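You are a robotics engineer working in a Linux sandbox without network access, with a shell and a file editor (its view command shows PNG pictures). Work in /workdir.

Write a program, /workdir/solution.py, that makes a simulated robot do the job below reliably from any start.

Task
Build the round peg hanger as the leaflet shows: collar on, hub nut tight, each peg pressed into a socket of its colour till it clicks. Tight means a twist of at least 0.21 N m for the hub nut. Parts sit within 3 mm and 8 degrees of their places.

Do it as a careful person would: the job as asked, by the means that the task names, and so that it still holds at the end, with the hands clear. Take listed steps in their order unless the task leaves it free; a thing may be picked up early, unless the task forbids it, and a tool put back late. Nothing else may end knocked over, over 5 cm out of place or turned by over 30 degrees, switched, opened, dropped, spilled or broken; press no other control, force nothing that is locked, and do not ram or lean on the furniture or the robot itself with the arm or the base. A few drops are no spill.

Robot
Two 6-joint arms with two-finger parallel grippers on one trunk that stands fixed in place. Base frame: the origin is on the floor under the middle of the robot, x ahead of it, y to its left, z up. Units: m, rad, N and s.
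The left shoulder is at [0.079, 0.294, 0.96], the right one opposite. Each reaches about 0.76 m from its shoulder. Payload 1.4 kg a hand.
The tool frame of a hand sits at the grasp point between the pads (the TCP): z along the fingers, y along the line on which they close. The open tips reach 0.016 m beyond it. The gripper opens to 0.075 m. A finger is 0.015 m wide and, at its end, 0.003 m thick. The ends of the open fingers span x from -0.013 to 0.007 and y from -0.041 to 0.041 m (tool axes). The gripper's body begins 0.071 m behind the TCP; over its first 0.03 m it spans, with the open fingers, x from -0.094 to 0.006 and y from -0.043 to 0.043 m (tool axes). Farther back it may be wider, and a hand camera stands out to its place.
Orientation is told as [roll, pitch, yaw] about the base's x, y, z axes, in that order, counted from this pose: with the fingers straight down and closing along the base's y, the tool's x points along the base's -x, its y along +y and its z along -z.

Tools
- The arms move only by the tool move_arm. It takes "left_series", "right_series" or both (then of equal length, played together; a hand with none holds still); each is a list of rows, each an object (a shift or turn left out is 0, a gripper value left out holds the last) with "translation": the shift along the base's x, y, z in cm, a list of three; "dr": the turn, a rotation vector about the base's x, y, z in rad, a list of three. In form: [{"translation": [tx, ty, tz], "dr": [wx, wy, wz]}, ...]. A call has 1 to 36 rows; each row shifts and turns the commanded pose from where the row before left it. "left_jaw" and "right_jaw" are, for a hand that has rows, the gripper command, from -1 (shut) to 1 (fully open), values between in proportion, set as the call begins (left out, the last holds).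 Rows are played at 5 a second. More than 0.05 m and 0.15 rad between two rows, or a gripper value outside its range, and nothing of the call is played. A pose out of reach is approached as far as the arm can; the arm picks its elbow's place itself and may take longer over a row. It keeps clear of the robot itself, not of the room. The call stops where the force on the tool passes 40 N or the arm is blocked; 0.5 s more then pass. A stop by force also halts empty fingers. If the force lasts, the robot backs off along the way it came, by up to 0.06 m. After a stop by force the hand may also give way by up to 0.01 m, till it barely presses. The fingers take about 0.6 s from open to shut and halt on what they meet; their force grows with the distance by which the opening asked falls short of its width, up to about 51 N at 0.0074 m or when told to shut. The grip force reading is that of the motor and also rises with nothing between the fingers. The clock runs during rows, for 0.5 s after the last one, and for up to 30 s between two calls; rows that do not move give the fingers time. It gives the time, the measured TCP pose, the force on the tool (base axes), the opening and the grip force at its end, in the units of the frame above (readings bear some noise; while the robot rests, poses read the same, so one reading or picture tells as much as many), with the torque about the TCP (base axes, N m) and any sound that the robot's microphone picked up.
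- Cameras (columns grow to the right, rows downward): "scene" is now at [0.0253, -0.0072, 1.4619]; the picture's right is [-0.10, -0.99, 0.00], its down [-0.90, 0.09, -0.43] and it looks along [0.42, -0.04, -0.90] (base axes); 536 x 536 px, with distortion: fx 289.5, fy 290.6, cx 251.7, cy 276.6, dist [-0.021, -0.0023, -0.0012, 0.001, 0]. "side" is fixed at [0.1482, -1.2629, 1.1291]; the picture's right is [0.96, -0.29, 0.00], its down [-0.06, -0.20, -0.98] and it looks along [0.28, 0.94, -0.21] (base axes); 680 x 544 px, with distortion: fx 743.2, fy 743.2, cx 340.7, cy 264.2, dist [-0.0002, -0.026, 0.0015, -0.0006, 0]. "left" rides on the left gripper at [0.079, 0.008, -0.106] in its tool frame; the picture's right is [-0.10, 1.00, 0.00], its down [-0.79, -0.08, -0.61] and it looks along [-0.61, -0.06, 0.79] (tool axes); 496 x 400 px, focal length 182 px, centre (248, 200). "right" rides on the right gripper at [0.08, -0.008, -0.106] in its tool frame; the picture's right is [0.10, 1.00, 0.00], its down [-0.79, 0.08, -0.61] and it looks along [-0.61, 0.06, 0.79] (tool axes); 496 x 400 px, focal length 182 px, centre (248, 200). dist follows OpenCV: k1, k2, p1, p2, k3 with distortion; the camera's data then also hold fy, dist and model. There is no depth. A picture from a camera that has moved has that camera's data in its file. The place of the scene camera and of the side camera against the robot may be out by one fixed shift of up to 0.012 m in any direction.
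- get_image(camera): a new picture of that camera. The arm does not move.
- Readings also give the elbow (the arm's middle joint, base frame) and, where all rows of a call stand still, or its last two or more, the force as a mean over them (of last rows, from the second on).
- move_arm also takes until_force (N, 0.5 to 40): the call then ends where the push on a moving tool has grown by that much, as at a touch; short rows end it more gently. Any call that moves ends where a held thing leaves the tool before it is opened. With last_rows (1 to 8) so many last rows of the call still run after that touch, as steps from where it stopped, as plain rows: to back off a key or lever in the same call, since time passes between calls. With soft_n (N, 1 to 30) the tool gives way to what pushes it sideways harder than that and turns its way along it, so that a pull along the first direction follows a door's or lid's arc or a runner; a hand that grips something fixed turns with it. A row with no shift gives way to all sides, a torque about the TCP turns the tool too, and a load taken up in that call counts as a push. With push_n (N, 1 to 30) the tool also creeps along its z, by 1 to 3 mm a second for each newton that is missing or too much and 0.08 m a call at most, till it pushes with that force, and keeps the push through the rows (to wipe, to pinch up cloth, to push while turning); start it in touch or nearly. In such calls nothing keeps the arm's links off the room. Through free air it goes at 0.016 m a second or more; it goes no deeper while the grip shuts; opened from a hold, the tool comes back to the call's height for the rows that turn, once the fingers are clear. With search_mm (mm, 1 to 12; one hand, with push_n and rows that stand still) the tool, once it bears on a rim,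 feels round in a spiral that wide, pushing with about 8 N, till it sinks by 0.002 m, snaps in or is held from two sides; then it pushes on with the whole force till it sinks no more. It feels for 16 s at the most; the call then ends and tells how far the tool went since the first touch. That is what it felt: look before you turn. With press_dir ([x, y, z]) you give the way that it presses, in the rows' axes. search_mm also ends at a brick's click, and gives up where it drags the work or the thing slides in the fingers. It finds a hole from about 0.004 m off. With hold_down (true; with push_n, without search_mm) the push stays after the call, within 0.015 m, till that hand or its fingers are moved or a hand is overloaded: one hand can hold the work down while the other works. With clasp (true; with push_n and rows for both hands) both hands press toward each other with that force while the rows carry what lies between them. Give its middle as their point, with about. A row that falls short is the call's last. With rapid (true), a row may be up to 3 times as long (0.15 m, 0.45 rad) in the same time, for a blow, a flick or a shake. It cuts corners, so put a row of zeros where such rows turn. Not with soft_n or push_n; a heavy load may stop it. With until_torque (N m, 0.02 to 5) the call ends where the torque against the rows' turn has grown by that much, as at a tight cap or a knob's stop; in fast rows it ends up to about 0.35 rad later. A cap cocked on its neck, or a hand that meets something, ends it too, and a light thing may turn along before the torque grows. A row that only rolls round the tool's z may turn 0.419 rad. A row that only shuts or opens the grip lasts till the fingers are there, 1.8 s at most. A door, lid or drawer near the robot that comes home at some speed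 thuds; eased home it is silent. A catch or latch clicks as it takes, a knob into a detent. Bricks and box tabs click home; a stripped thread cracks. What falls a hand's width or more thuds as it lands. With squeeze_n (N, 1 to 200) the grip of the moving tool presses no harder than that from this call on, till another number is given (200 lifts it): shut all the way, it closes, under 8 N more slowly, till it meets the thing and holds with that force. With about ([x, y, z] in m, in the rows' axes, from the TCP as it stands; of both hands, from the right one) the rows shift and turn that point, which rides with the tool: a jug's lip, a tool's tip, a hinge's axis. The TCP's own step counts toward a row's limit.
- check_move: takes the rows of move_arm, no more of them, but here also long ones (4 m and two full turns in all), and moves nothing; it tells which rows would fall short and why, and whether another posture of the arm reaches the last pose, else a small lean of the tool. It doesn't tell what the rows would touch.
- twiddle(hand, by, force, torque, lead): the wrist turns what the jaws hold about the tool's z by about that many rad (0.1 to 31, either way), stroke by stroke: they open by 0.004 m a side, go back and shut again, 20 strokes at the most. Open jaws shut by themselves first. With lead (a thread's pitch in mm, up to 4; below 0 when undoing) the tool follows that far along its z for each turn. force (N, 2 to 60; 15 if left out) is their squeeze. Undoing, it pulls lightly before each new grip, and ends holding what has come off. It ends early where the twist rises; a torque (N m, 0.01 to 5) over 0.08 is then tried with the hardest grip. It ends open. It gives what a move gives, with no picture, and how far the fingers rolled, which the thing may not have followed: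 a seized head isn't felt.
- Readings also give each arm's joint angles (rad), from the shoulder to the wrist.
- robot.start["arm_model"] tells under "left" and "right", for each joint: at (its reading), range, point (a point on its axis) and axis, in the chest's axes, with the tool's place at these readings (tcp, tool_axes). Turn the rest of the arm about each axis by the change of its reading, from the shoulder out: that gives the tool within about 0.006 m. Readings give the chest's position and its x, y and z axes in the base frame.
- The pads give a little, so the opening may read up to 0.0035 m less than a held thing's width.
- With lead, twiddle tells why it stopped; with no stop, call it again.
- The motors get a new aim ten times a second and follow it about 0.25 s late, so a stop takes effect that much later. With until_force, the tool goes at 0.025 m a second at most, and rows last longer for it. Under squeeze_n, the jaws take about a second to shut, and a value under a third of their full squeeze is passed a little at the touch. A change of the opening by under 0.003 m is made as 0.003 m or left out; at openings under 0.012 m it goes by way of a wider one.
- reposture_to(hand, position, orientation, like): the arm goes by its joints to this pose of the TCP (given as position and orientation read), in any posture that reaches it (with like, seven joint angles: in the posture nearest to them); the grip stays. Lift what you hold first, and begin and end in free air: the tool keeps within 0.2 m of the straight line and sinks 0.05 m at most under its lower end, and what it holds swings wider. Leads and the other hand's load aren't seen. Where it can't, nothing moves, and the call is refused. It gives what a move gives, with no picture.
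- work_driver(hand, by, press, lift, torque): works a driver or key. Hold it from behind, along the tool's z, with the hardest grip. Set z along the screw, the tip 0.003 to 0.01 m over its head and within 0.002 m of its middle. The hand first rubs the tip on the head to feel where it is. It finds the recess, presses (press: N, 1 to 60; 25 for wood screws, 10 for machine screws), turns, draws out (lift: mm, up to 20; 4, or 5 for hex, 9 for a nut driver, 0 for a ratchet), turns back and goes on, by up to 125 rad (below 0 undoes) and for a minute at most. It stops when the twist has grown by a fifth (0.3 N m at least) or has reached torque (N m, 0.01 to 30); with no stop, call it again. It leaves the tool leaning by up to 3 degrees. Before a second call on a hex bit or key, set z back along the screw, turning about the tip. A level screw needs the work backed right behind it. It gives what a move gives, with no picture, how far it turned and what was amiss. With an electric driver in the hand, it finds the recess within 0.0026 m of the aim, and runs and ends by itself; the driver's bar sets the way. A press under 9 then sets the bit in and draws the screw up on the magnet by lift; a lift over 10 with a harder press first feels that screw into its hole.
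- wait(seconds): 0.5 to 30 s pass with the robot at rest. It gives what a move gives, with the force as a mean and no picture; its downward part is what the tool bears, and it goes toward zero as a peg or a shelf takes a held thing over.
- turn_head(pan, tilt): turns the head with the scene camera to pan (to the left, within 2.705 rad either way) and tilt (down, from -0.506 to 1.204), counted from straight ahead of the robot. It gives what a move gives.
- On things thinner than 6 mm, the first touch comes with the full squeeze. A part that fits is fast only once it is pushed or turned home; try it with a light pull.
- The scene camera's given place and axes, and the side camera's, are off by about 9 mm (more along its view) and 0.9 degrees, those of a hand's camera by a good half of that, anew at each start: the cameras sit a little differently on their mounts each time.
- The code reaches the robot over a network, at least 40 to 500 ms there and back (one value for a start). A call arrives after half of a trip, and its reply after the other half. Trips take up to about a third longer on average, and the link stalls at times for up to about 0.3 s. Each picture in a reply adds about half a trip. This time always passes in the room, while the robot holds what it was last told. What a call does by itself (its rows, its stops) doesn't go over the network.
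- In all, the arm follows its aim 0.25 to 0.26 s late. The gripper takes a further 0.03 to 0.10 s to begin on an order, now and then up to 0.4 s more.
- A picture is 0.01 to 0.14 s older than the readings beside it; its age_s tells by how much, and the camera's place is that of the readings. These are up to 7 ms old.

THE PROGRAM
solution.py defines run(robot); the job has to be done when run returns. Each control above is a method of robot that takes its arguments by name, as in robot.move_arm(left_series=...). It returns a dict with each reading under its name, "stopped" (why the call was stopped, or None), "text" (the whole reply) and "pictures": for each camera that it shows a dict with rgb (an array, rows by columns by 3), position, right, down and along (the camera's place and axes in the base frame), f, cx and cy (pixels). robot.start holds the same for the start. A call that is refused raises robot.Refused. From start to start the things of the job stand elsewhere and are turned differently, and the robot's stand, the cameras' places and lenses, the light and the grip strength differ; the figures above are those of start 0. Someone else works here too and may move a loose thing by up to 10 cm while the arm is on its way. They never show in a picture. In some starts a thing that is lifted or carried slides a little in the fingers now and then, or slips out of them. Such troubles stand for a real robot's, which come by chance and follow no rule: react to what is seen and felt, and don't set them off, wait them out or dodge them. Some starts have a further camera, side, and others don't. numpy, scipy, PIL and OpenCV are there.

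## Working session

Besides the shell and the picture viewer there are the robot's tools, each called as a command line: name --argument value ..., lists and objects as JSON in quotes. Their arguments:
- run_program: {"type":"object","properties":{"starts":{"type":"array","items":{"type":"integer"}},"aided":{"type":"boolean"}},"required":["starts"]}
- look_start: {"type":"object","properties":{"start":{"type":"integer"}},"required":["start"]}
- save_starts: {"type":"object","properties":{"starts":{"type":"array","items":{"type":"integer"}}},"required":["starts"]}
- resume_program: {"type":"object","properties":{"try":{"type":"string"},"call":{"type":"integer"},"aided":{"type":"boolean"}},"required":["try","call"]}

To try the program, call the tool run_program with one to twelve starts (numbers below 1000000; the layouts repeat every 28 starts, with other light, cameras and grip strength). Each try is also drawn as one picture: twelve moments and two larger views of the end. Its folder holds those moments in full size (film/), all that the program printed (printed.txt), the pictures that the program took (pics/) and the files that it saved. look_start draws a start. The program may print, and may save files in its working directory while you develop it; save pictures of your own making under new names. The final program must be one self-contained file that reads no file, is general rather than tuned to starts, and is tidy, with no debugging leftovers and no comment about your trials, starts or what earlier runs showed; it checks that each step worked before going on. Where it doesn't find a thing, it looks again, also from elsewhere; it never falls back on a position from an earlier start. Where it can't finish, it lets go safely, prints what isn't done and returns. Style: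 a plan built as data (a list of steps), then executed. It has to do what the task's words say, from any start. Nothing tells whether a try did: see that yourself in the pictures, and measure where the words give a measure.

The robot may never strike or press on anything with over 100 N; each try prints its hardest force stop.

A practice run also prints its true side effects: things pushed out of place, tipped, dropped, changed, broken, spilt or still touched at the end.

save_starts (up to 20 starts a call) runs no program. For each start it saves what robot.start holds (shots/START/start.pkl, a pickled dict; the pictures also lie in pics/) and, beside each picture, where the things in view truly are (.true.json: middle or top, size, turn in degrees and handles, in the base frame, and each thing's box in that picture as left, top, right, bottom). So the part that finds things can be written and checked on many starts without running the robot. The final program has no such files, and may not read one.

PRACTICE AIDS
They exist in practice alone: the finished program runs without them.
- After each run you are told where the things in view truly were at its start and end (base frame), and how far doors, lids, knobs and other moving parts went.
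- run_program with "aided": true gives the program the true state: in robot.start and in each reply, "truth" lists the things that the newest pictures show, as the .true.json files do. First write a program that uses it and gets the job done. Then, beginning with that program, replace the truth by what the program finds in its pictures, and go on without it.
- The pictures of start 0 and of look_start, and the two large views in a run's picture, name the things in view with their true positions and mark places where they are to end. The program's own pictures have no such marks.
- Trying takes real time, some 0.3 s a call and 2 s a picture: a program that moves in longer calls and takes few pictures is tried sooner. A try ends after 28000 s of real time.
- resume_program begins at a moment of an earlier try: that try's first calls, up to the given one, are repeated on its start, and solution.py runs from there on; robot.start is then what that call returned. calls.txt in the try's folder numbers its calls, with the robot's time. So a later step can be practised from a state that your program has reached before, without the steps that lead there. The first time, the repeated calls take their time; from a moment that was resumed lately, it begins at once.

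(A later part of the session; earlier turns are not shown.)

run_program --starts '[28,31,33,63,37,70,48,49,53,52,32,46]' --aided true

```text
start 28: the program crashed; ended at 5 s after 4 calls; force stops 0; side effects: none; picture: runs/014_start28/film.png
truly, at the start (base frame, m): hub collar middle [0.459, 0.07, 0.756], turned 108.0 degrees; hub nut middle [0.595, -0.477, 0.756], turned 36.0 degrees; hanger peg middle [0.465, 0.122, 0.785], turned -90.0 degrees; hanger peg middle [0.465, -0.377, 0.785], turned -90.0 degrees; hanger peg middle [0.545, 0.232, 0.785], turned -90.0 degrees; hanger peg middle [0.465, 0.177, 0.785], turned -90.0 degrees; hanger peg middle [0.465, -0.432, 0.785], turned -90.0 degrees; hanger peg middle [0.545, 0.122, 0.785], turned -90.0 degrees; hanger peg middle [0.465, 0.232, 0.785], turned -90.0 degrees; hanger peg middle [0.465, -0.322, 0.785], turned -90.0 degrees; hanger peg middle [0.545, -0.377, 0.785], turned -90.0 degrees; hanger peg middle [0.545, 0.177, 0.785], turned -90.0 degrees; hanger peg middle [0.545, -0.432, 0.785], turned -90.0 degrees; hanger peg middle [0.545, -0.322, 0.785], turned -90.0 degrees; large hanger peg middle [0.625, 0.122, 0.792], turned -90.0 degrees; large hanger peg middle [0.625, 0.177, 0.792], turned -90.0 degrees
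truly, at the end (base frame, m): hub collar middle [0.459, 0.07, 0.756], turned 108.0 degrees; hub nut middle [0.595, -0.477, 0.756], turned 36.0 degrees; hanger peg middle [0.465, 0.122, 0.785], turned -90.0 degrees; hanger peg middle [0.465, -0.377, 0.785], turned -90.0 degrees; hanger peg middle [0.545, 0.232, 0.785], turned -90.0 degrees; hanger peg middle [0.465, 0.177, 0.785], turned -90.0 degrees; hanger peg middle [0.465, -0.432, 0.785], turned -90.0 degrees; hanger peg middle [0.545, 0.122, 0.785], turned -90.0 degrees; hanger peg middle [0.465, 0.232, 0.785], turned -90.0 degrees; hanger peg middle [0.465, -0.322, 0.785], turned -90.0 degrees; hanger peg middle [0.545, -0.377, 0.785], turned -90.0 degrees; hanger peg middle [0.545, 0.177, 0.785], turned -90.0 degrees; hanger peg middle [0.545, -0.432, 0.785], turned -90.0 degrees; hanger peg middle [0.545, -0.322, 0.785], turned -90.0 degrees; large hanger peg middle [0.625, 0.122, 0.792], turned -90.0 degrees; large hanger peg middle [0.625, 0.177, 0.792], turned -90.0 degrees
calls 4 sim s 4.1 real s 5
Traceback (most recent call last):
  File "solution.py", line 1142, in run
    _run(Spy(robot))
    ~~~~^^^^^^^^^^^^
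  File "solution.py", line 1059, in run
    job.survey()
    ~~~~~~~~~~^^
  File "solution.py", line 1031, in survey
    keep(sight)  # DEV
    ~~~~^^^^^^^
  File "solution.py", line 1081, in keep
    DBG['sights'].append((DBG['calls'], view.number, pickle.dumps(sight)))
                                                     ~~~~~~~~~~~~^^^^^^^
_pickle.PicklingError: Can't pickle <class '<run_path>.Sight'>: import of module '<run_path>' failed

start 31: the program crashed; ended at 4 s after 4 calls; force stops 0; side effects: none; picture: runs/014_start31/film.png
truly, at the start (base frame, m): hub collar middle [0.537, 0.184, 0.756], turned -132.0 degrees; hub nut middle [0.422, -0.387, 0.752], turned -33.0 degrees; hanger peg middle [0.315, 0.222, 0.785], turned -90.0 degrees; hanger peg middle [0.315, -0.277, 0.785], turned -90.0 degrees; hanger peg middle [0.395, 0.332, 0.785], turned -90.0 degrees; hanger peg middle [0.315, 0.277, 0.785], turned -90.0 degrees; hanger peg middle [0.315, -0.332, 0.785], turned -90.0 degrees; hanger peg middle [0.395, 0.222, 0.785], turned -90.0 degrees; hanger peg middle [0.315, 0.332, 0.785], turned -90.0 degrees; hanger peg middle [0.315, -0.222, 0.785], turned -90.0 degrees; hanger peg middle [0.395, -0.277, 0.785], turned -90.0 degrees; hanger peg middle [0.395, 0.277, 0.785], turned -90.0 degrees; hanger peg middle [0.395, -0.332, 0.785], turned -90.0 degrees; hanger peg middle [0.395, -0.222, 0.785], turned -90.0 degrees; large hanger peg middle [0.475, 0.222, 0.792], turned -90.0 degrees; large hanger peg middle [0.475, 0.277, 0.792], turned -90.0 degrees
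truly, at the end (base frame, m): hub collar middle [0.537, 0.184, 0.756], turned -132.0 degrees; hub nut middle [0.422, -0.387, 0.752], turned -33.0 degrees; hanger peg middle [0.315, 0.222, 0.785], turned -90.0 degrees; hanger peg middle [0.315, -0.277, 0.785], turned -90.0 degrees; hanger peg middle [0.395, 0.332, 0.785], turned -90.0 degrees; hanger peg middle [0.315, 0.277, 0.785], turned -90.0 degrees; hanger peg middle [0.315, -0.332, 0.785], turned -90.0 degrees; hanger peg middle [0.395, 0.222, 0.785], turned -90.0 degrees; hanger peg middle [0.315, 0.332, 0.785], turned -90.0 degrees; hanger peg middle [0.315, -0.222, 0.785], turned -90.0 degrees; hanger peg middle [0.395, -0.277, 0.785], turned -90.0 degrees; hanger peg middle [0.395, 0.277, 0.785], turned -90.0 degrees; hanger peg middle [0.395, -0.332, 0.785], turned -90.0 degrees; hanger peg middle [0.395, -0.222, 0.785], turned -90.0 degrees; large hanger peg middle [0.475, 0.222, 0.792], turned -90.0 degrees; large hanger peg middle [0.475, 0.277, 0.792], turned -90.0 degrees
calls 4 sim s 3.7 real s 4
Traceback (most recent call last):
  File "solution.py", line 1142, in run
    _run(Spy(robot))
    ~~~~^^^^^^^^^^^^
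  File "solution.py", line 1059, in run
    job.survey()
    ~~~~~~~~~~^^
  File "solution.py", line 1031, in survey
    keep(sight)  # DEV
    ~~~~^^^^^^^
  File "solution.py", line 1081, in keep
    DBG['sights'].append((DBG['calls'], view.number, pickle.dumps(sight)))
                                                     ~~~~~~~~~~~~^^^^^^^
_pickle.PicklingError: Can't pickle <class '<run_path>.Sight'>: import of module '<run_path>' failed

start 33: the program crashed; ended at 7 s after 4 calls; force stops 0; side effects: none; picture: runs/014_start33/film.png
truly, at the start (base frame, m): hub collar middle [0.271, 0.072, 0.756], turned -21.0 degrees; hub nut middle [0.4, -0.576, 0.748], turned 23.0 degrees; hanger peg middle [0.315, 0.072, 0.785], turned -90.0 degrees; hanger peg middle [0.315, -0.427, 0.785], turned -90.0 degrees; hanger peg middle [0.395, 0.182, 0.785], turned -90.0 degrees; hanger peg middle [0.315, 0.127, 0.785], turned -90.0 degrees; hanger peg middle [0.315, -0.482, 0.785], turned -90.0 degrees; hanger peg middle [0.395, 0.072, 0.785], turned -90.0 degrees; hanger peg middle [0.315, 0.182, 0.785], turned -90.0 degrees; hanger peg middle [0.315, -0.372, 0.785], turned -90.0 degrees; hanger peg middle [0.395, -0.427, 0.785], turned -90.0 degrees; hanger peg middle [0.395, 0.127, 0.785], turned -90.0 degrees; hanger peg middle [0.395, -0.482, 0.785], turned -90.0 degrees; hanger peg middle [0.395, -0.372, 0.785], turned -90.0 degrees; large hanger peg middle [0.475, 0.072, 0.792], turned -90.0 degrees; large hanger peg middle [0.475, 0.127, 0.792], turned -90.0 degrees
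truly, at the end (base frame, m): hub collar middle [0.271, 0.072, 0.756], turned -21.0 degrees; hub nut middle [0.4, -0.576, 0.748], turned 23.0 degrees; hanger peg middle [0.315, 0.072, 0.785], turned -90.0 degrees; hanger peg middle [0.315, -0.427, 0.785], turned -90.0 degrees; hanger peg middle [0.395, 0.182, 0.785], turned -90.0 degrees; hanger peg middle [0.315, 0.127, 0.785], turned -90.0 degrees; hanger peg middle [0.315, -0.482, 0.785], turned -90.0 degrees; hanger peg middle [0.395, 0.072, 0.785], turned -90.0 degrees; hanger peg middle [0.315, 0.182, 0.785], turned -90.0 degrees; hanger peg middle [0.315, -0.372, 0.785], turned -90.0 degrees; hanger peg middle [0.395, -0.427, 0.785], turned -90.0 degrees; hanger peg middle [0.395, 0.127, 0.785], turned -90.0 degrees; hanger peg middle [0.395, -0.482, 0.785], turned -90.0 degrees; hanger peg middle [0.395, -0.372, 0.785], turned -90.0 degrees; large hanger peg middle [0.475, 0.072, 0.792], turned -90.0 degrees; large hanger peg middle [0.475, 0.127, 0.792], turned -90.0 degrees
calls 4 sim s 5.6 real s 5
Traceback (most recent call last):
  File "solution.py", line 1142, in run
    _run(Spy(robot))
    ~~~~^^^^^^^^^^^^
  File "solution.py", line 1059, in run
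    job.survey()
    ~~~~~~~~~~^^
  File "solution.py", line 1031, in survey
    keep(sight)  # DEV
    ~~~~^^^^^^^
  File "solution.py", line 1081, in keep
    DBG['sights'].append((DBG['calls'], view.number, pickle.dumps(sight)))
                                                     ~~~~~~~~~~~~^^^^^^^
_pickle.PicklingError: Can't pickle <class '<run_path>.Sight'>: import of module '<run_path>' failed

start 63: the program crashed; ended at 4 s after 4 calls; force stops 0; side effects: none; picture: runs/014_start63/film.png
truly, at the start (base frame, m): hub collar middle [0.278, 0.168, 0.756], turned -90.0 degrees; hub nut middle [0.527, -0.396, 0.754], turned -3.0 degrees; hanger peg middle [0.315, 0.222, 0.785], turned -90.0 degrees; hanger peg middle [0.315, -0.277, 0.785], turned -90.0 degrees; hanger peg middle [0.395, 0.332, 0.785], turned -90.0 degrees; hanger peg middle [0.315, 0.277, 0.785], turned -90.0 degrees; hanger peg middle [0.315, -0.332, 0.785], turned -90.0 degrees; hanger peg middle [0.395, 0.222, 0.785], turned -90.0 degrees; hanger peg middle [0.315, 0.332, 0.785], turned -90.0 degrees; hanger peg middle [0.315, -0.222, 0.785], turned -90.0 degrees; hanger peg middle [0.395, -0.277, 0.785], turned -90.0 degrees; hanger peg middle [0.395, 0.277, 0.785], turned -90.0 degrees; hanger peg middle [0.395, -0.332, 0.785], turned -90.0 degrees; hanger peg middle [0.395, -0.222, 0.785], turned -90.0 degrees; large hanger peg middle [0.475, 0.222, 0.792], turned -90.0 degrees; large hanger peg middle [0.475, 0.277, 0.792], turned -90.0 degrees
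truly, at the end (base frame, m): hub collar middle [0.278, 0.168, 0.756], turned -90.0 degrees; hub nut middle [0.527, -0.396, 0.754], turned -3.0 degrees; hanger peg middle [0.315, 0.222, 0.785], turned -90.0 degrees; hanger peg middle [0.315, -0.277, 0.785], turned -90.0 degrees; hanger peg middle [0.395, 0.332, 0.785], turned -90.0 degrees; hanger peg middle [0.315, 0.277, 0.785], turned -90.0 degrees; hanger peg middle [0.315, -0.332, 0.785], turned -90.0 degrees; hanger peg middle [0.395, 0.222, 0.785], turned -90.0 degrees; hanger peg middle [0.315, 0.332, 0.785], turned -90.0 degrees; hanger peg middle [0.315, -0.222, 0.785], turned -90.0 degrees; hanger peg middle [0.395, -0.277, 0.785], turned -90.0 degrees; hanger peg middle [0.395, 0.277, 0.785], turned -90.0 degrees; hanger peg middle [0.395, -0.332, 0.785], turned -90.0 degrees; hanger peg middle [0.395, -0.222, 0.785], turned -90.0 degrees; large hanger peg middle [0.475, 0.222, 0.792], turned -90.0 degrees; large hanger peg middle [0.475, 0.277, 0.792], turned -90.0 degrees
calls 4 sim s 3.7 real s 5
Traceback (most recent call last):
  File "solution.py", line 1142, in run
    _run(Spy(robot))
    ~~~~^^^^^^^^^^^^
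  File "solution.py", line 1059, in run
    job.survey()
    ~~~~~~~~~~^^
  File "solution.py", line 1031, in survey
    keep(sight)  # DEV
    ~~~~^^^^^^^
  File "solution.py", line 1081, in keep
    DBG['sights'].append((DBG['calls'], view.number, pickle.dumps(sight)))
                                                     ~~~~~~~~~~~~^^^^^^^
_pickle.PicklingError: Can't pickle <class '<run_path>.Sight'>: import of module '<run_path>' failed

start 37: the program crashed; ended at 5 s after 4 calls; force stops 0; side effects: none; picture: runs/014_start37/film.png
truly, at the start (base frame, m): hub collar middle [0.574, 0.171, 0.756], turned -157.0 degrees; hub nut middle [0.32, -0.296, 0.754], turned -92.0 degrees; hanger peg middle [0.415, 0.222, 0.785], turned -90.0 degrees; hanger peg middle [0.415, -0.277, 0.785], turned -90.0 degrees; hanger peg middle [0.495, 0.332, 0.785], turned -90.0 degrees; hanger peg middle [0.415, 0.277, 0.785], turned -90.0 degrees; hanger peg middle [0.415, -0.332, 0.785], turned -90.0 degrees; hanger peg middle [0.495, 0.222, 0.785], turned -90.0 degrees; hanger peg middle [0.415, 0.332, 0.785], turned -90.0 degrees; hanger peg middle [0.415, -0.222, 0.785], turned -90.0 degrees; hanger peg middle [0.495, -0.277, 0.785], turned -90.0 degrees; hanger peg middle [0.495, 0.277, 0.785], turned -90.0 degrees; hanger peg middle [0.495, -0.332, 0.785], turned -90.0 degrees; hanger peg middle [0.495, -0.222, 0.785], turned -90.0 degrees; large hanger peg middle [0.575, 0.222, 0.792], turned -90.0 degrees; large hanger peg middle [0.575, 0.277, 0.792], turned -90.0 degrees
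truly, at the end (base frame, m): hub collar middle [0.574, 0.171, 0.756], turned -157.0 degrees; hub nut middle [0.32, -0.296, 0.754], turned -92.0 degrees; hanger peg middle [0.415, 0.222, 0.785], turned -90.0 degrees; hanger peg middle [0.415, -0.277, 0.785], turned -90.0 degrees; hanger peg middle [0.495, 0.332, 0.785], turned -90.0 degrees; hanger peg middle [0.415, 0.277, 0.785], turned -90.0 degrees; hanger peg middle [0.415, -0.332, 0.785], turned -90.0 degrees; hanger peg middle [0.495, 0.222, 0.785], turned -90.0 degrees; hanger peg middle [0.415, 0.332, 0.785], turned -90.0 degrees; hanger peg middle [0.415, -0.222, 0.785], turned -90.0 degrees; hanger peg middle [0.495, -0.277, 0.785], turned -90.0 degrees; hanger peg middle [0.495, 0.277, 0.785], turned -90.0 degrees; hanger peg middle [0.495, -0.332, 0.785], turned -90.0 degrees; hanger peg middle [0.495, -0.222, 0.785], turned -90.0 degrees; large hanger peg middle [0.575, 0.222, 0.792], turned -90.0 degrees; large hanger peg middle [0.575, 0.277, 0.792], turned -90.0 degrees
calls 4 sim s 4.1 real s 5
Traceback (most recent call last):
  File "solution.py", line 1142, in run
    _run(Spy(robot))
    ~~~~^^^^^^^^^^^^
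  File "solution.py", line 1059, in run
    job.survey()
    ~~~~~~~~~~^^
  File "solution.py", line 1031, in survey
    keep(sight)  # DEV
    ~~~~^^^^^^^
  File "solution.py", line 1081, in keep
    DBG['sights'].append((DBG['calls'], view.number, pickle.dumps(sight)))
                                                     ~~~~~~~~~~~~^^^^^^^
_pickle.PicklingError: Can't pickle <class '<run_path>.Sight'>: import of module '<run_path>' failed

start 70: the program crashed; ended at 5 s after 4 calls; force stops 0; side effects: none; picture: runs/014_start70/film.png
truly, at the start (base frame, m): hub collar middle [0.215, 0.125, 0.756], turned 95.0 degrees; hub nut middle [0.288, -0.439, 0.752], turned -163.0 degrees; hanger peg middle [0.265, 0.172, 0.785], turned -90.0 degrees; hanger peg middle [0.265, -0.327, 0.785], turned -90.0 degrees; hanger peg middle [0.345, 0.282, 0.785], turned -90.0 degrees; hanger peg middle [0.265, 0.227, 0.785], turned -90.0 degrees; hanger peg middle [0.265, -0.382, 0.785], turned -90.0 degrees; hanger peg middle [0.345, 0.172, 0.785], turned -90.0 degrees; hanger peg middle [0.265, 0.282, 0.785], turned -90.0 degrees; hanger peg middle [0.265, -0.272, 0.785], turned -90.0 degrees; hanger peg middle [0.345, -0.327, 0.785], turned -90.0 degrees; hanger peg middle [0.345, 0.227, 0.785], turned -90.0 degrees; hanger peg middle [0.345, -0.382, 0.785], turned -90.0 degrees; hanger peg middle [0.345, -0.272, 0.785], turned -90.0 degrees; large hanger peg middle [0.425, 0.172, 0.792], turned -90.0 degrees; large hanger peg middle [0.425, 0.227, 0.792], turned -90.0 degrees
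truly, at the end (base frame, m): hub collar middle [0.215, 0.125, 0.756], turned 95.0 degrees; hub nut middle [0.288, -0.439, 0.752], turned -163.0 degrees; hanger peg middle [0.265, 0.172, 0.785], turned -90.0 degrees; hanger peg middle [0.265, -0.327, 0.785], turned -90.0 degrees; hanger peg middle [0.345, 0.282, 0.785], turned -90.0 degrees; hanger peg middle [0.265, 0.227, 0.785], turned -90.0 degrees; hanger peg middle [0.265, -0.382, 0.785], turned -90.0 degrees; hanger peg middle [0.345, 0.172, 0.785], turned -90.0 degrees; hanger peg middle [0.265, 0.282, 0.785], turned -90.0 degrees; hanger peg middle [0.265, -0.272, 0.785], turned -90.0 degrees; hanger peg middle [0.345, -0.327, 0.785], turned -90.0 degrees; hanger peg middle [0.345, 0.227, 0.785], turned -90.0 degrees; hanger peg middle [0.345, -0.382, 0.785], turned -90.0 degrees; hanger peg middle [0.345, -0.272, 0.785], turned -90.0 degrees; large hanger peg middle [0.425, 0.172, 0.792], turned -90.0 degrees; large hanger peg middle [0.425, 0.227, 0.792], turned -90.0 degrees
calls 4 sim s 4.4 real s 5
Traceback (most recent call last):
  File "solution.py", line 1142, in run
    _run(Spy(robot))
    ~~~~^^^^^^^^^^^^
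  File "solution.py", line 1059, in run
    job.survey()
    ~~~~~~~~~~^^
  File "solution.py", line 1031, in survey
    keep(sight)  # DEV
    ~~~~^^^^^^^
  File "solution.py", line 1081, in keep
    DBG['sights'].append((DBG['calls'], view.number, pickle.dumps(sight)))
                                                     ~~~~~~~~~~~~^^^^^^^
_pickle.PicklingError: Can't pickle <class '<run_path>.Sight'>: import of module '<run_path>' failed

start 48: the program crashed; ended at 5 s after 4 calls; force stops 0; side effects: none; picture: runs/014_start48/film.png
truly, at the start (base frame, m): hub collar middle [0.378, 0.218, 0.756], turned -90.0 degrees; hub nut middle [0.49, -0.341, 0.751], turned -135.0 degrees; hanger peg middle [0.415, 0.272, 0.785], turned -90.0 degrees; hanger peg middle [0.415, -0.227, 0.785], turned -90.0 degrees; hanger peg middle [0.495, 0.382, 0.785], turned -90.0 degrees; hanger peg middle [0.415, 0.327, 0.785], turned -90.0 degrees; hanger peg middle [0.415, -0.282, 0.785], turned -90.0 degrees; hanger peg middle [0.495, 0.272, 0.785], turned -90.0 degrees; hanger peg middle [0.415, 0.382, 0.785], turned -90.0 degrees; hanger peg middle [0.415, -0.172, 0.785], turned -90.0 degrees; hanger peg middle [0.495, -0.227, 0.785], turned -90.0 degrees; hanger peg middle [0.495, 0.327, 0.785], turned -90.0 degrees; hanger peg middle [0.495, -0.282, 0.785], turned -90.0 degrees; hanger peg middle [0.495, -0.172, 0.785], turned -90.0 degrees; large hanger peg middle [0.575, 0.272, 0.792], turned -90.0 degrees; large hanger peg middle [0.575, 0.327, 0.792], turned -90.0 degrees
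truly, at the end (base frame, m): hub collar middle [0.378, 0.218, 0.756], turned -90.0 degrees; hub nut middle [0.49, -0.341, 0.751], turned -135.0 degrees; hanger peg middle [0.415, 0.272, 0.785], turned -90.0 degrees; hanger peg middle [0.415, -0.227, 0.785], turned -90.0 degrees; hanger peg middle [0.495, 0.382, 0.785], turned -90.0 degrees; hanger peg middle [0.415, 0.327, 0.785], turned -90.0 degrees; hanger peg middle [0.415, -0.282, 0.785], turned -90.0 degrees; hanger peg middle [0.495, 0.272, 0.785], turned -90.0 degrees; hanger peg middle [0.415, 0.382, 0.785], turned -90.0 degrees; hanger peg middle [0.415, -0.172, 0.785], turned -90.0 degrees; hanger peg middle [0.495, -0.227, 0.785], turned -90.0 degrees; hanger peg middle [0.495, 0.327, 0.785], turned -90.0 degrees; hanger peg middle [0.495, -0.282, 0.785], turned -90.0 degrees; hanger peg middle [0.495, -0.172, 0.785], turned -90.0 degrees; large hanger peg middle [0.575, 0.272, 0.792], turned -90.0 degrees; large hanger peg middle [0.575, 0.327, 0.792], turned -90.0 degrees
calls 4 sim s 4.1 real s 5
Traceback (most recent call last):
  File "solution.py", line 1142, in run
    _run(Spy(robot))
    ~~~~^^^^^^^^^^^^
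  File "solution.py", line 1059, in run
    job.survey()
    ~~~~~~~~~~^^
  File "solution.py", line 1031, in survey
    keep(sight)  # DEV
    ~~~~^^^^^^^
  File "solution.py", line 1081, in keep
    DBG['sights'].append((DBG['calls'], view.number, pickle.dumps(sight)))
                                                     ~~~~~~~~~~~~^^^^^^^
_pickle.PicklingError: Can't pickle <class '<run_path>.Sight'>: import of module '<run_path>' failed

start 49: the program crashed; ended at 5 s after 4 calls; force stops 0; side effects: none; picture: runs/014_start49/film.png
truly, at the start (base frame, m): hub collar middle [0.228, 0.018, 0.756], turned -90.0 degrees; hub nut middle [0.181, -0.353, 0.752], turned -88.0 degrees; hanger peg middle [0.265, 0.072, 0.785], turned -90.0 degrees; hanger peg middle [0.265, -0.427, 0.785], turned -90.0 degrees; hanger peg middle [0.345, 0.182, 0.785], turned -90.0 degrees; hanger peg middle [0.265, 0.127, 0.785], turned -90.0 degrees; hanger peg middle [0.265, -0.482, 0.785], turned -90.0 degrees; hanger peg middle [0.345, 0.072, 0.785], turned -90.0 degrees; hanger peg middle [0.265, 0.182, 0.785], turned -90.0 degrees; hanger peg middle [0.265, -0.372, 0.785], turned -90.0 degrees; hanger peg middle [0.345, -0.427, 0.785], turned -90.0 degrees; hanger peg middle [0.345, 0.127, 0.785], turned -90.0 degrees; hanger peg middle [0.345, -0.482, 0.785], turned -90.0 degrees; hanger peg middle [0.345, -0.372, 0.785], turned -90.0 degrees; large hanger peg middle [0.425, 0.072, 0.792], turned -90.0 degrees; large hanger peg middle [0.425, 0.127, 0.792], turned -90.0 degrees
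truly, at the end (base frame, m): hub collar middle [0.228, 0.018, 0.756], turned -90.0 degrees; hub nut middle [0.181, -0.353, 0.752], turned -88.0 degrees; hanger peg middle [0.265, 0.072, 0.785], turned -90.0 degrees; hanger peg middle [0.265, -0.427, 0.785], turned -90.0 degrees; hanger peg middle [0.345, 0.182, 0.785], turned -90.0 degrees; hanger peg middle [0.265, 0.127, 0.785], turned -90.0 degrees; hanger peg middle [0.265, -0.482, 0.785], turned -90.0 degrees; hanger peg middle [0.345, 0.072, 0.785], turned -90.0 degrees; hanger peg middle [0.265, 0.182, 0.785], turned -90.0 degrees; hanger peg middle [0.265, -0.372, 0.785], turned -90.0 degrees; hanger peg middle [0.345, -0.427, 0.785], turned -90.0 degrees; hanger peg middle [0.345, 0.127, 0.785], turned -90.0 degrees; hanger peg middle [0.345, -0.482, 0.785], turned -90.0 degrees; hanger peg middle [0.345, -0.372, 0.785], turned -90.0 degrees; large hanger peg middle [0.425, 0.072, 0.792], turned -90.0 degrees; large hanger peg middle [0.425, 0.127, 0.792], turned -90.0 degrees
calls 4 sim s 4.7 real s 5
Traceback (most recent call last):
  File "solution.py", line 1142, in run
    _run(Spy(robot))
    ~~~~^^^^^^^^^^^^
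  File "solution.py", line 1059, in run
    job.survey()
    ~~~~~~~~~~^^
  File "solution.py", line 1031, in survey
    keep(sight)  # DEV
    ~~~~^^^^^^^
  File "solution.py", line 1081, in keep
    DBG['sights'].append((DBG['calls'], view.number, pickle.dumps(sight)))
                                                     ~~~~~~~~~~~~^^^^^^^
_pickle.PicklingError: Can't pickle <class '<run_path>.Sight'>: import of module '<run_path>' failed

start 53: the program crashed; ended at 5 s after 4 calls; force stops 0; side effects: none; picture: runs/014_start53/film.png
truly, at the start (base frame, m): hub collar middle [0.278, 0.018, 0.756], turned -90.0 degrees; hub nut middle [0.229, -0.327, 0.751], turned -77.0 degrees; hanger peg middle [0.315, 0.072, 0.785], turned -90.0 degrees; hanger peg middle [0.315, -0.427, 0.785], turned -90.0 degrees; hanger peg middle [0.395, 0.182, 0.785], turned -90.0 degrees; hanger peg middle [0.315, 0.127, 0.785], turned -90.0 degrees; hanger peg middle [0.315, -0.482, 0.785], turned -90.0 degrees; hanger peg middle [0.395, 0.072, 0.785], turned -90.0 degrees; hanger peg middle [0.315, 0.182, 0.785], turned -90.0 degrees; hanger peg middle [0.315, -0.372, 0.785], turned -90.0 degrees; hanger peg middle [0.395, -0.427, 0.785], turned -90.0 degrees; hanger peg middle [0.395, 0.127, 0.785], turned -90.0 degrees; hanger peg middle [0.395, -0.482, 0.785], turned -90.0 degrees; hanger peg middle [0.395, -0.372, 0.785], turned -90.0 degrees; large hanger peg middle [0.475, 0.072, 0.792], turned -90.0 degrees; large hanger peg middle [0.475, 0.127, 0.792], turned -90.0 degrees
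truly, at the end (base frame, m): hub collar middle [0.278, 0.018, 0.756], turned -90.0 degrees; hub nut middle [0.229, -0.327, 0.751], turned -77.0 degrees; hanger peg middle [0.315, 0.072, 0.785], turned -90.0 degrees; hanger peg middle [0.315, -0.427, 0.785], turned -90.0 degrees; hanger peg middle [0.395, 0.182, 0.785], turned -90.0 degrees; hanger peg middle [0.315, 0.127, 0.785], turned -90.0 degrees; hanger peg middle [0.315, -0.482, 0.785], turned -90.0 degrees; hanger peg middle [0.395, 0.072, 0.785], turned -90.0 degrees; hanger peg middle [0.315, 0.182, 0.785], turned -90.0 degrees; hanger peg middle [0.315, -0.372, 0.785], turned -90.0 degrees; hanger peg middle [0.395, -0.427, 0.785], turned -90.0 degrees; hanger peg middle [0.395, 0.127, 0.785], turned -90.0 degrees; hanger peg middle [0.395, -0.482, 0.785], turned -90.0 degrees; hanger peg middle [0.395, -0.372, 0.785], turned -90.0 degrees; large hanger peg middle [0.475, 0.072, 0.792], turned -90.0 degrees; large hanger peg middle [0.475, 0.127, 0.792], turned -90.0 degrees
calls 4 sim s 5.0 real s 6
Traceback (most recent call last):
  File "solution.py", line 1142, in run
    _run(Spy(robot))
    ~~~~^^^^^^^^^^^^
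  File "solution.py", line 1059, in run
    job.survey()
    ~~~~~~~~~~^^
  File "solution.py", line 1031, in survey
    keep(sight)  # DEV
    ~~~~^^^^^^^
  File "solution.py", line 1081, in keep
    DBG['sights'].append((DBG['calls'], view.number, pickle.dumps(sight)))
                                                     ~~~~~~~~~~~~^^^^^^^
_pickle.PicklingError: Can't pickle <class '<run_path>.Sight'>: import of module '<run_path>' failed

start 52: the program crashed; ended at 4 s after 4 calls; force stops 0; side effects: none; picture: runs/014_start52/film.png
truly, at the start (base frame, m): hub collar middle [0.637, 0.206, 0.756], turned 30.0 degrees; hub nut middle [0.364, -0.376, 0.756], turned 36.0 degrees; hanger peg middle [0.415, 0.222, 0.785], turned -90.0 degrees; hanger peg middle [0.415, -0.277, 0.785], turned -90.0 degrees; hanger peg middle [0.495, 0.332, 0.785], turned -90.0 degrees; hanger peg middle [0.415, 0.277, 0.785], turned -90.0 degrees; hanger peg middle [0.415, -0.332, 0.785], turned -90.0 degrees; hanger peg middle [0.495, 0.222, 0.785], turned -90.0 degrees; hanger peg middle [0.415, 0.332, 0.785], turned -90.0 degrees; hanger peg middle [0.415, -0.222, 0.785], turned -90.0 degrees; hanger peg middle [0.495, -0.277, 0.785], turned -90.0 degrees; hanger peg middle [0.495, 0.277, 0.785], turned -90.0 degrees; hanger peg middle [0.495, -0.332, 0.785], turned -90.0 degrees; hanger peg middle [0.495, -0.222, 0.785], turned -90.0 degrees; large hanger peg middle [0.575, 0.222, 0.792], turned -90.0 degrees; large hanger peg middle [0.575, 0.277, 0.792], turned -90.0 degrees
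truly, at the end (base frame, m): hub collar middle [0.637, 0.206, 0.756], turned 30.0 degrees; hub nut middle [0.364, -0.376, 0.756], turned 36.0 degrees; hanger peg middle [0.415, 0.222, 0.785], turned -90.0 degrees; hanger peg middle [0.415, -0.277, 0.785], turned -90.0 degrees; hanger peg middle [0.495, 0.332, 0.785], turned -90.0 degrees; hanger peg middle [0.415, 0.277, 0.785], turned -90.0 degrees; hanger peg middle [0.415, -0.332, 0.785], turned -90.0 degrees; hanger peg middle [0.495, 0.222, 0.785], turned -90.0 degrees; hanger peg middle [0.415, 0.332, 0.785], turned -90.0 degrees; hanger peg middle [0.415, -0.222, 0.785], turned -90.0 degrees; hanger peg middle [0.495, -0.277, 0.785], turned -90.0 degrees; hanger peg middle [0.495, 0.277, 0.785], turned -90.0 degrees; hanger peg middle [0.495, -0.332, 0.785], turned -90.0 degrees; hanger peg middle [0.495, -0.222, 0.785], turned -90.0 degrees; large hanger peg middle [0.575, 0.222, 0.792], turned -90.0 degrees; large hanger peg middle [0.575, 0.277, 0.792], turned -90.0 degrees
calls 4 sim s 3.9 real s 4
Traceback (most recent call last):
  File "solution.py", line 1142, in run
    _run(Spy(robot))
    ~~~~^^^^^^^^^^^^
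  File "solution.py", line 1059, in run
    job.survey()
    ~~~~~~~~~~^^
  File "solution.py", line 1031, in survey
    keep(sight)  # DEV
    ~~~~^^^^^^^
  File "solution.py", line 1081, in keep
    DBG['sights'].append((DBG['calls'], view.number, pickle.dumps(sight)))
                                                     ~~~~~~~~~~~~^^^^^^^
_pickle.PicklingError: Can't pickle <class '<run_path>.Sight'>: import of module '<run_path>' failed

start 32: the program crashed; ended at 4 s after 4 calls; force stops 0; side effects: none; picture: runs/014_start32/film.png
truly, at the start (base frame, m): hub collar middle [0.428, 0.168, 0.756], turned -90.0 degrees; hub nut middle [0.42, -0.286, 0.756], turned -115.0 degrees; hanger peg middle [0.465, 0.222, 0.785], turned -90.0 degrees; hanger peg middle [0.465, -0.277, 0.785], turned -90.0 degrees; hanger peg middle [0.545, 0.332, 0.785], turned -90.0 degrees; hanger peg middle [0.465, 0.277, 0.785], turned -90.0 degrees; hanger peg middle [0.465, -0.332, 0.785], turned -90.0 degrees; hanger peg middle [0.545, 0.222, 0.785], turned -90.0 degrees; hanger peg middle [0.465, 0.332, 0.785], turned -90.0 degrees; hanger peg middle [0.465, -0.222, 0.785], turned -90.0 degrees; hanger peg middle [0.545, -0.277, 0.785], turned -90.0 degrees; hanger peg middle [0.545, 0.277, 0.785], turned -90.0 degrees; hanger peg middle [0.545, -0.332, 0.785], turned -90.0 degrees; hanger peg middle [0.545, -0.222, 0.785], turned -90.0 degrees; large hanger peg middle [0.625, 0.222, 0.792], turned -90.0 degrees; large hanger peg middle [0.625, 0.277, 0.792], turned -90.0 degrees
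truly, at the end (base frame, m): hub collar middle [0.428, 0.168, 0.756], turned -90.0 degrees; hub nut middle [0.42, -0.286, 0.756], turned -115.0 degrees; hanger peg middle [0.465, 0.222, 0.785], turned -90.0 degrees; hanger peg middle [0.465, -0.277, 0.785], turned -90.0 degrees; hanger peg middle [0.545, 0.332, 0.785], turned -90.0 degrees; hanger peg middle [0.465, 0.277, 0.785], turned -90.0 degrees; hanger peg middle [0.465, -0.332, 0.785], turned -90.0 degrees; hanger peg middle [0.545, 0.222, 0.785], turned -90.0 degrees; hanger peg middle [0.465, 0.332, 0.785], turned -90.0 degrees; hanger peg middle [0.465, -0.222, 0.785], turned -90.0 degrees; hanger peg middle [0.545, -0.277, 0.785], turned -90.0 degrees; hanger peg middle [0.545, 0.277, 0.785], turned -90.0 degrees; hanger peg middle [0.545, -0.332, 0.785], turned -90.0 degrees; hanger peg middle [0.545, -0.222, 0.785], turned -90.0 degrees; large hanger peg middle [0.625, 0.222, 0.792], turned -90.0 degrees; large hanger peg middle [0.625, 0.277, 0.792], turned -90.0 degrees
calls 4 sim s 3.8 real s 4
Traceback (most recent call last):
  File "solution.py", line 1142, in run
    _run(Spy(robot))
    ~~~~^^^^^^^^^^^^
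  File "solution.py", line 1059, in run
    job.survey()
    ~~~~~~~~~~^^
  File "solution.py", line 1031, in survey
    keep(sight)  # DEV
    ~~~~^^^^^^^
  File "solution.py", line 1081, in keep
    DBG['sights'].append((DBG['calls'], view.number, pickle.dumps(sight)))
                                                     ~~~~~~~~~~~~^^^^^^^
_pickle.PicklingError: Can't pickle <class '<run_path>.Sight'>: import of module '<run_path>' failed

start 46: the program crashed; ended at 5 s after 4 calls; force stops 0; side effects: none; picture: runs/014_start46/film.png
truly, at the start (base frame, m): hub collar middle [0.402, 0.071, 0.756], turned 124.0 degrees; hub nut middle [0.346, -0.278, 0.756], turned 25.0 degrees; hanger peg middle [0.315, 0.122, 0.785], turned -90.0 degrees; hanger peg middle [0.315, -0.377, 0.785], turned -90.0 degrees; hanger peg middle [0.395, 0.232, 0.785], turned -90.0 degrees; hanger peg middle [0.315, 0.177, 0.785], turned -90.0 degrees; hanger peg middle [0.315, -0.432, 0.785], turned -90.0 degrees; hanger peg middle [0.395, 0.122, 0.785], turned -90.0 degrees; hanger peg middle [0.315, 0.232, 0.785], turned -90.0 degrees; hanger peg middle [0.315, -0.322, 0.785], turned -90.0 degrees; hanger peg middle [0.395, -0.377, 0.785], turned -90.0 degrees; hanger peg middle [0.395, 0.177, 0.785], turned -90.0 degrees; hanger peg middle [0.395, -0.432, 0.785], turned -90.0 degrees; hanger peg middle [0.395, -0.322, 0.785], turned -90.0 degrees; large hanger peg middle [0.475, 0.122, 0.792], turned -90.0 degrees; large hanger peg middle [0.475, 0.177, 0.792], turned -90.0 degrees
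truly, at the end (base frame, m): hub collar middle [0.402, 0.071, 0.756], turned 124.0 degrees; hub nut middle [0.346, -0.278, 0.756], turned 25.0 degrees; hanger peg middle [0.315, 0.122, 0.785], turned -90.0 degrees; hanger peg middle [0.315, -0.377, 0.785], turned -90.0 degrees; hanger peg middle [0.395, 0.232, 0.785], turned -90.0 degrees; hanger peg middle [0.315, 0.177, 0.785], turned -90.0 degrees; hanger peg middle [0.315, -0.432, 0.785], turned -90.0 degrees; hanger peg middle [0.395, 0.122, 0.785], turned -90.0 degrees; hanger peg middle [0.315, 0.232, 0.785], turned -90.0 degrees; hanger peg middle [0.315, -0.322, 0.785], turned -90.0 degrees; hanger peg middle [0.395, -0.377, 0.785], turned -90.0 degrees; hanger peg middle [0.395, 0.177, 0.785], turned -90.0 degrees; hanger peg middle [0.395, -0.432, 0.785], turned -90.0 degrees; hanger peg middle [0.395, -0.322, 0.785], turned -90.0 degrees; large hanger peg middle [0.475, 0.122, 0.792], turned -90.0 degrees; large hanger peg middle [0.475, 0.177, 0.792], turned -90.0 degrees
calls 4 sim s 4.5 real s 5
Traceback (most recent call last):
  File "solution.py", line 1142, in run
    _run(Spy(robot))
    ~~~~^^^^^^^^^^^^
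  File "solution.py", line 1059, in run
    job.survey()
    ~~~~~~~~~~^^
  File "solution.py", line 1031, in survey
    keep(sight)  # DEV
    ~~~~^^^^^^^
  File "solution.py", line 1081, in keep
    DBG['sights'].append((DBG['calls'], view.number, pickle.dumps(sight)))
                                                     ~~~~~~~~~~~~^^^^^^^
_pickle.PicklingError: Can't pickle <class '<run_path>.Sight'>: import of module '<run_path>' failed
```

```bash
cd /workdir && wc -l src/*.py dev/*.py
```

```text
   143 src/1_geometry.py
   129 src/2_shapes.py
   239 src/3_vision.py
   173 src/4_work.py
   158 src/5_arm.py
    67 src/6_plan.py
   147 src/7_job.py
    77 src/debug.py
   112 dev/arm.py
    16 dev/e2.py
    24 dev/e3.py
    18 dev/e4.py
    73 dev/e5.py
    33 dev/e6.py
    32 dev/e7.py
    37 dev/e8.py
    24 dev/e9.py
    27 dev/e9b.py
    62 dev/ex.py
    60 dev/fithand.py
    55 dev/fitmodel.py
    13 dev/head.py
    51 dev/kin.py
    88 dev/model.py
    45 dev/model0.py
    34 dev/t1.py
    34 dev/t2.py
   237 dev/vis.py
    29 dev/x.py
    13 dev/x1.py
  2250 total
```

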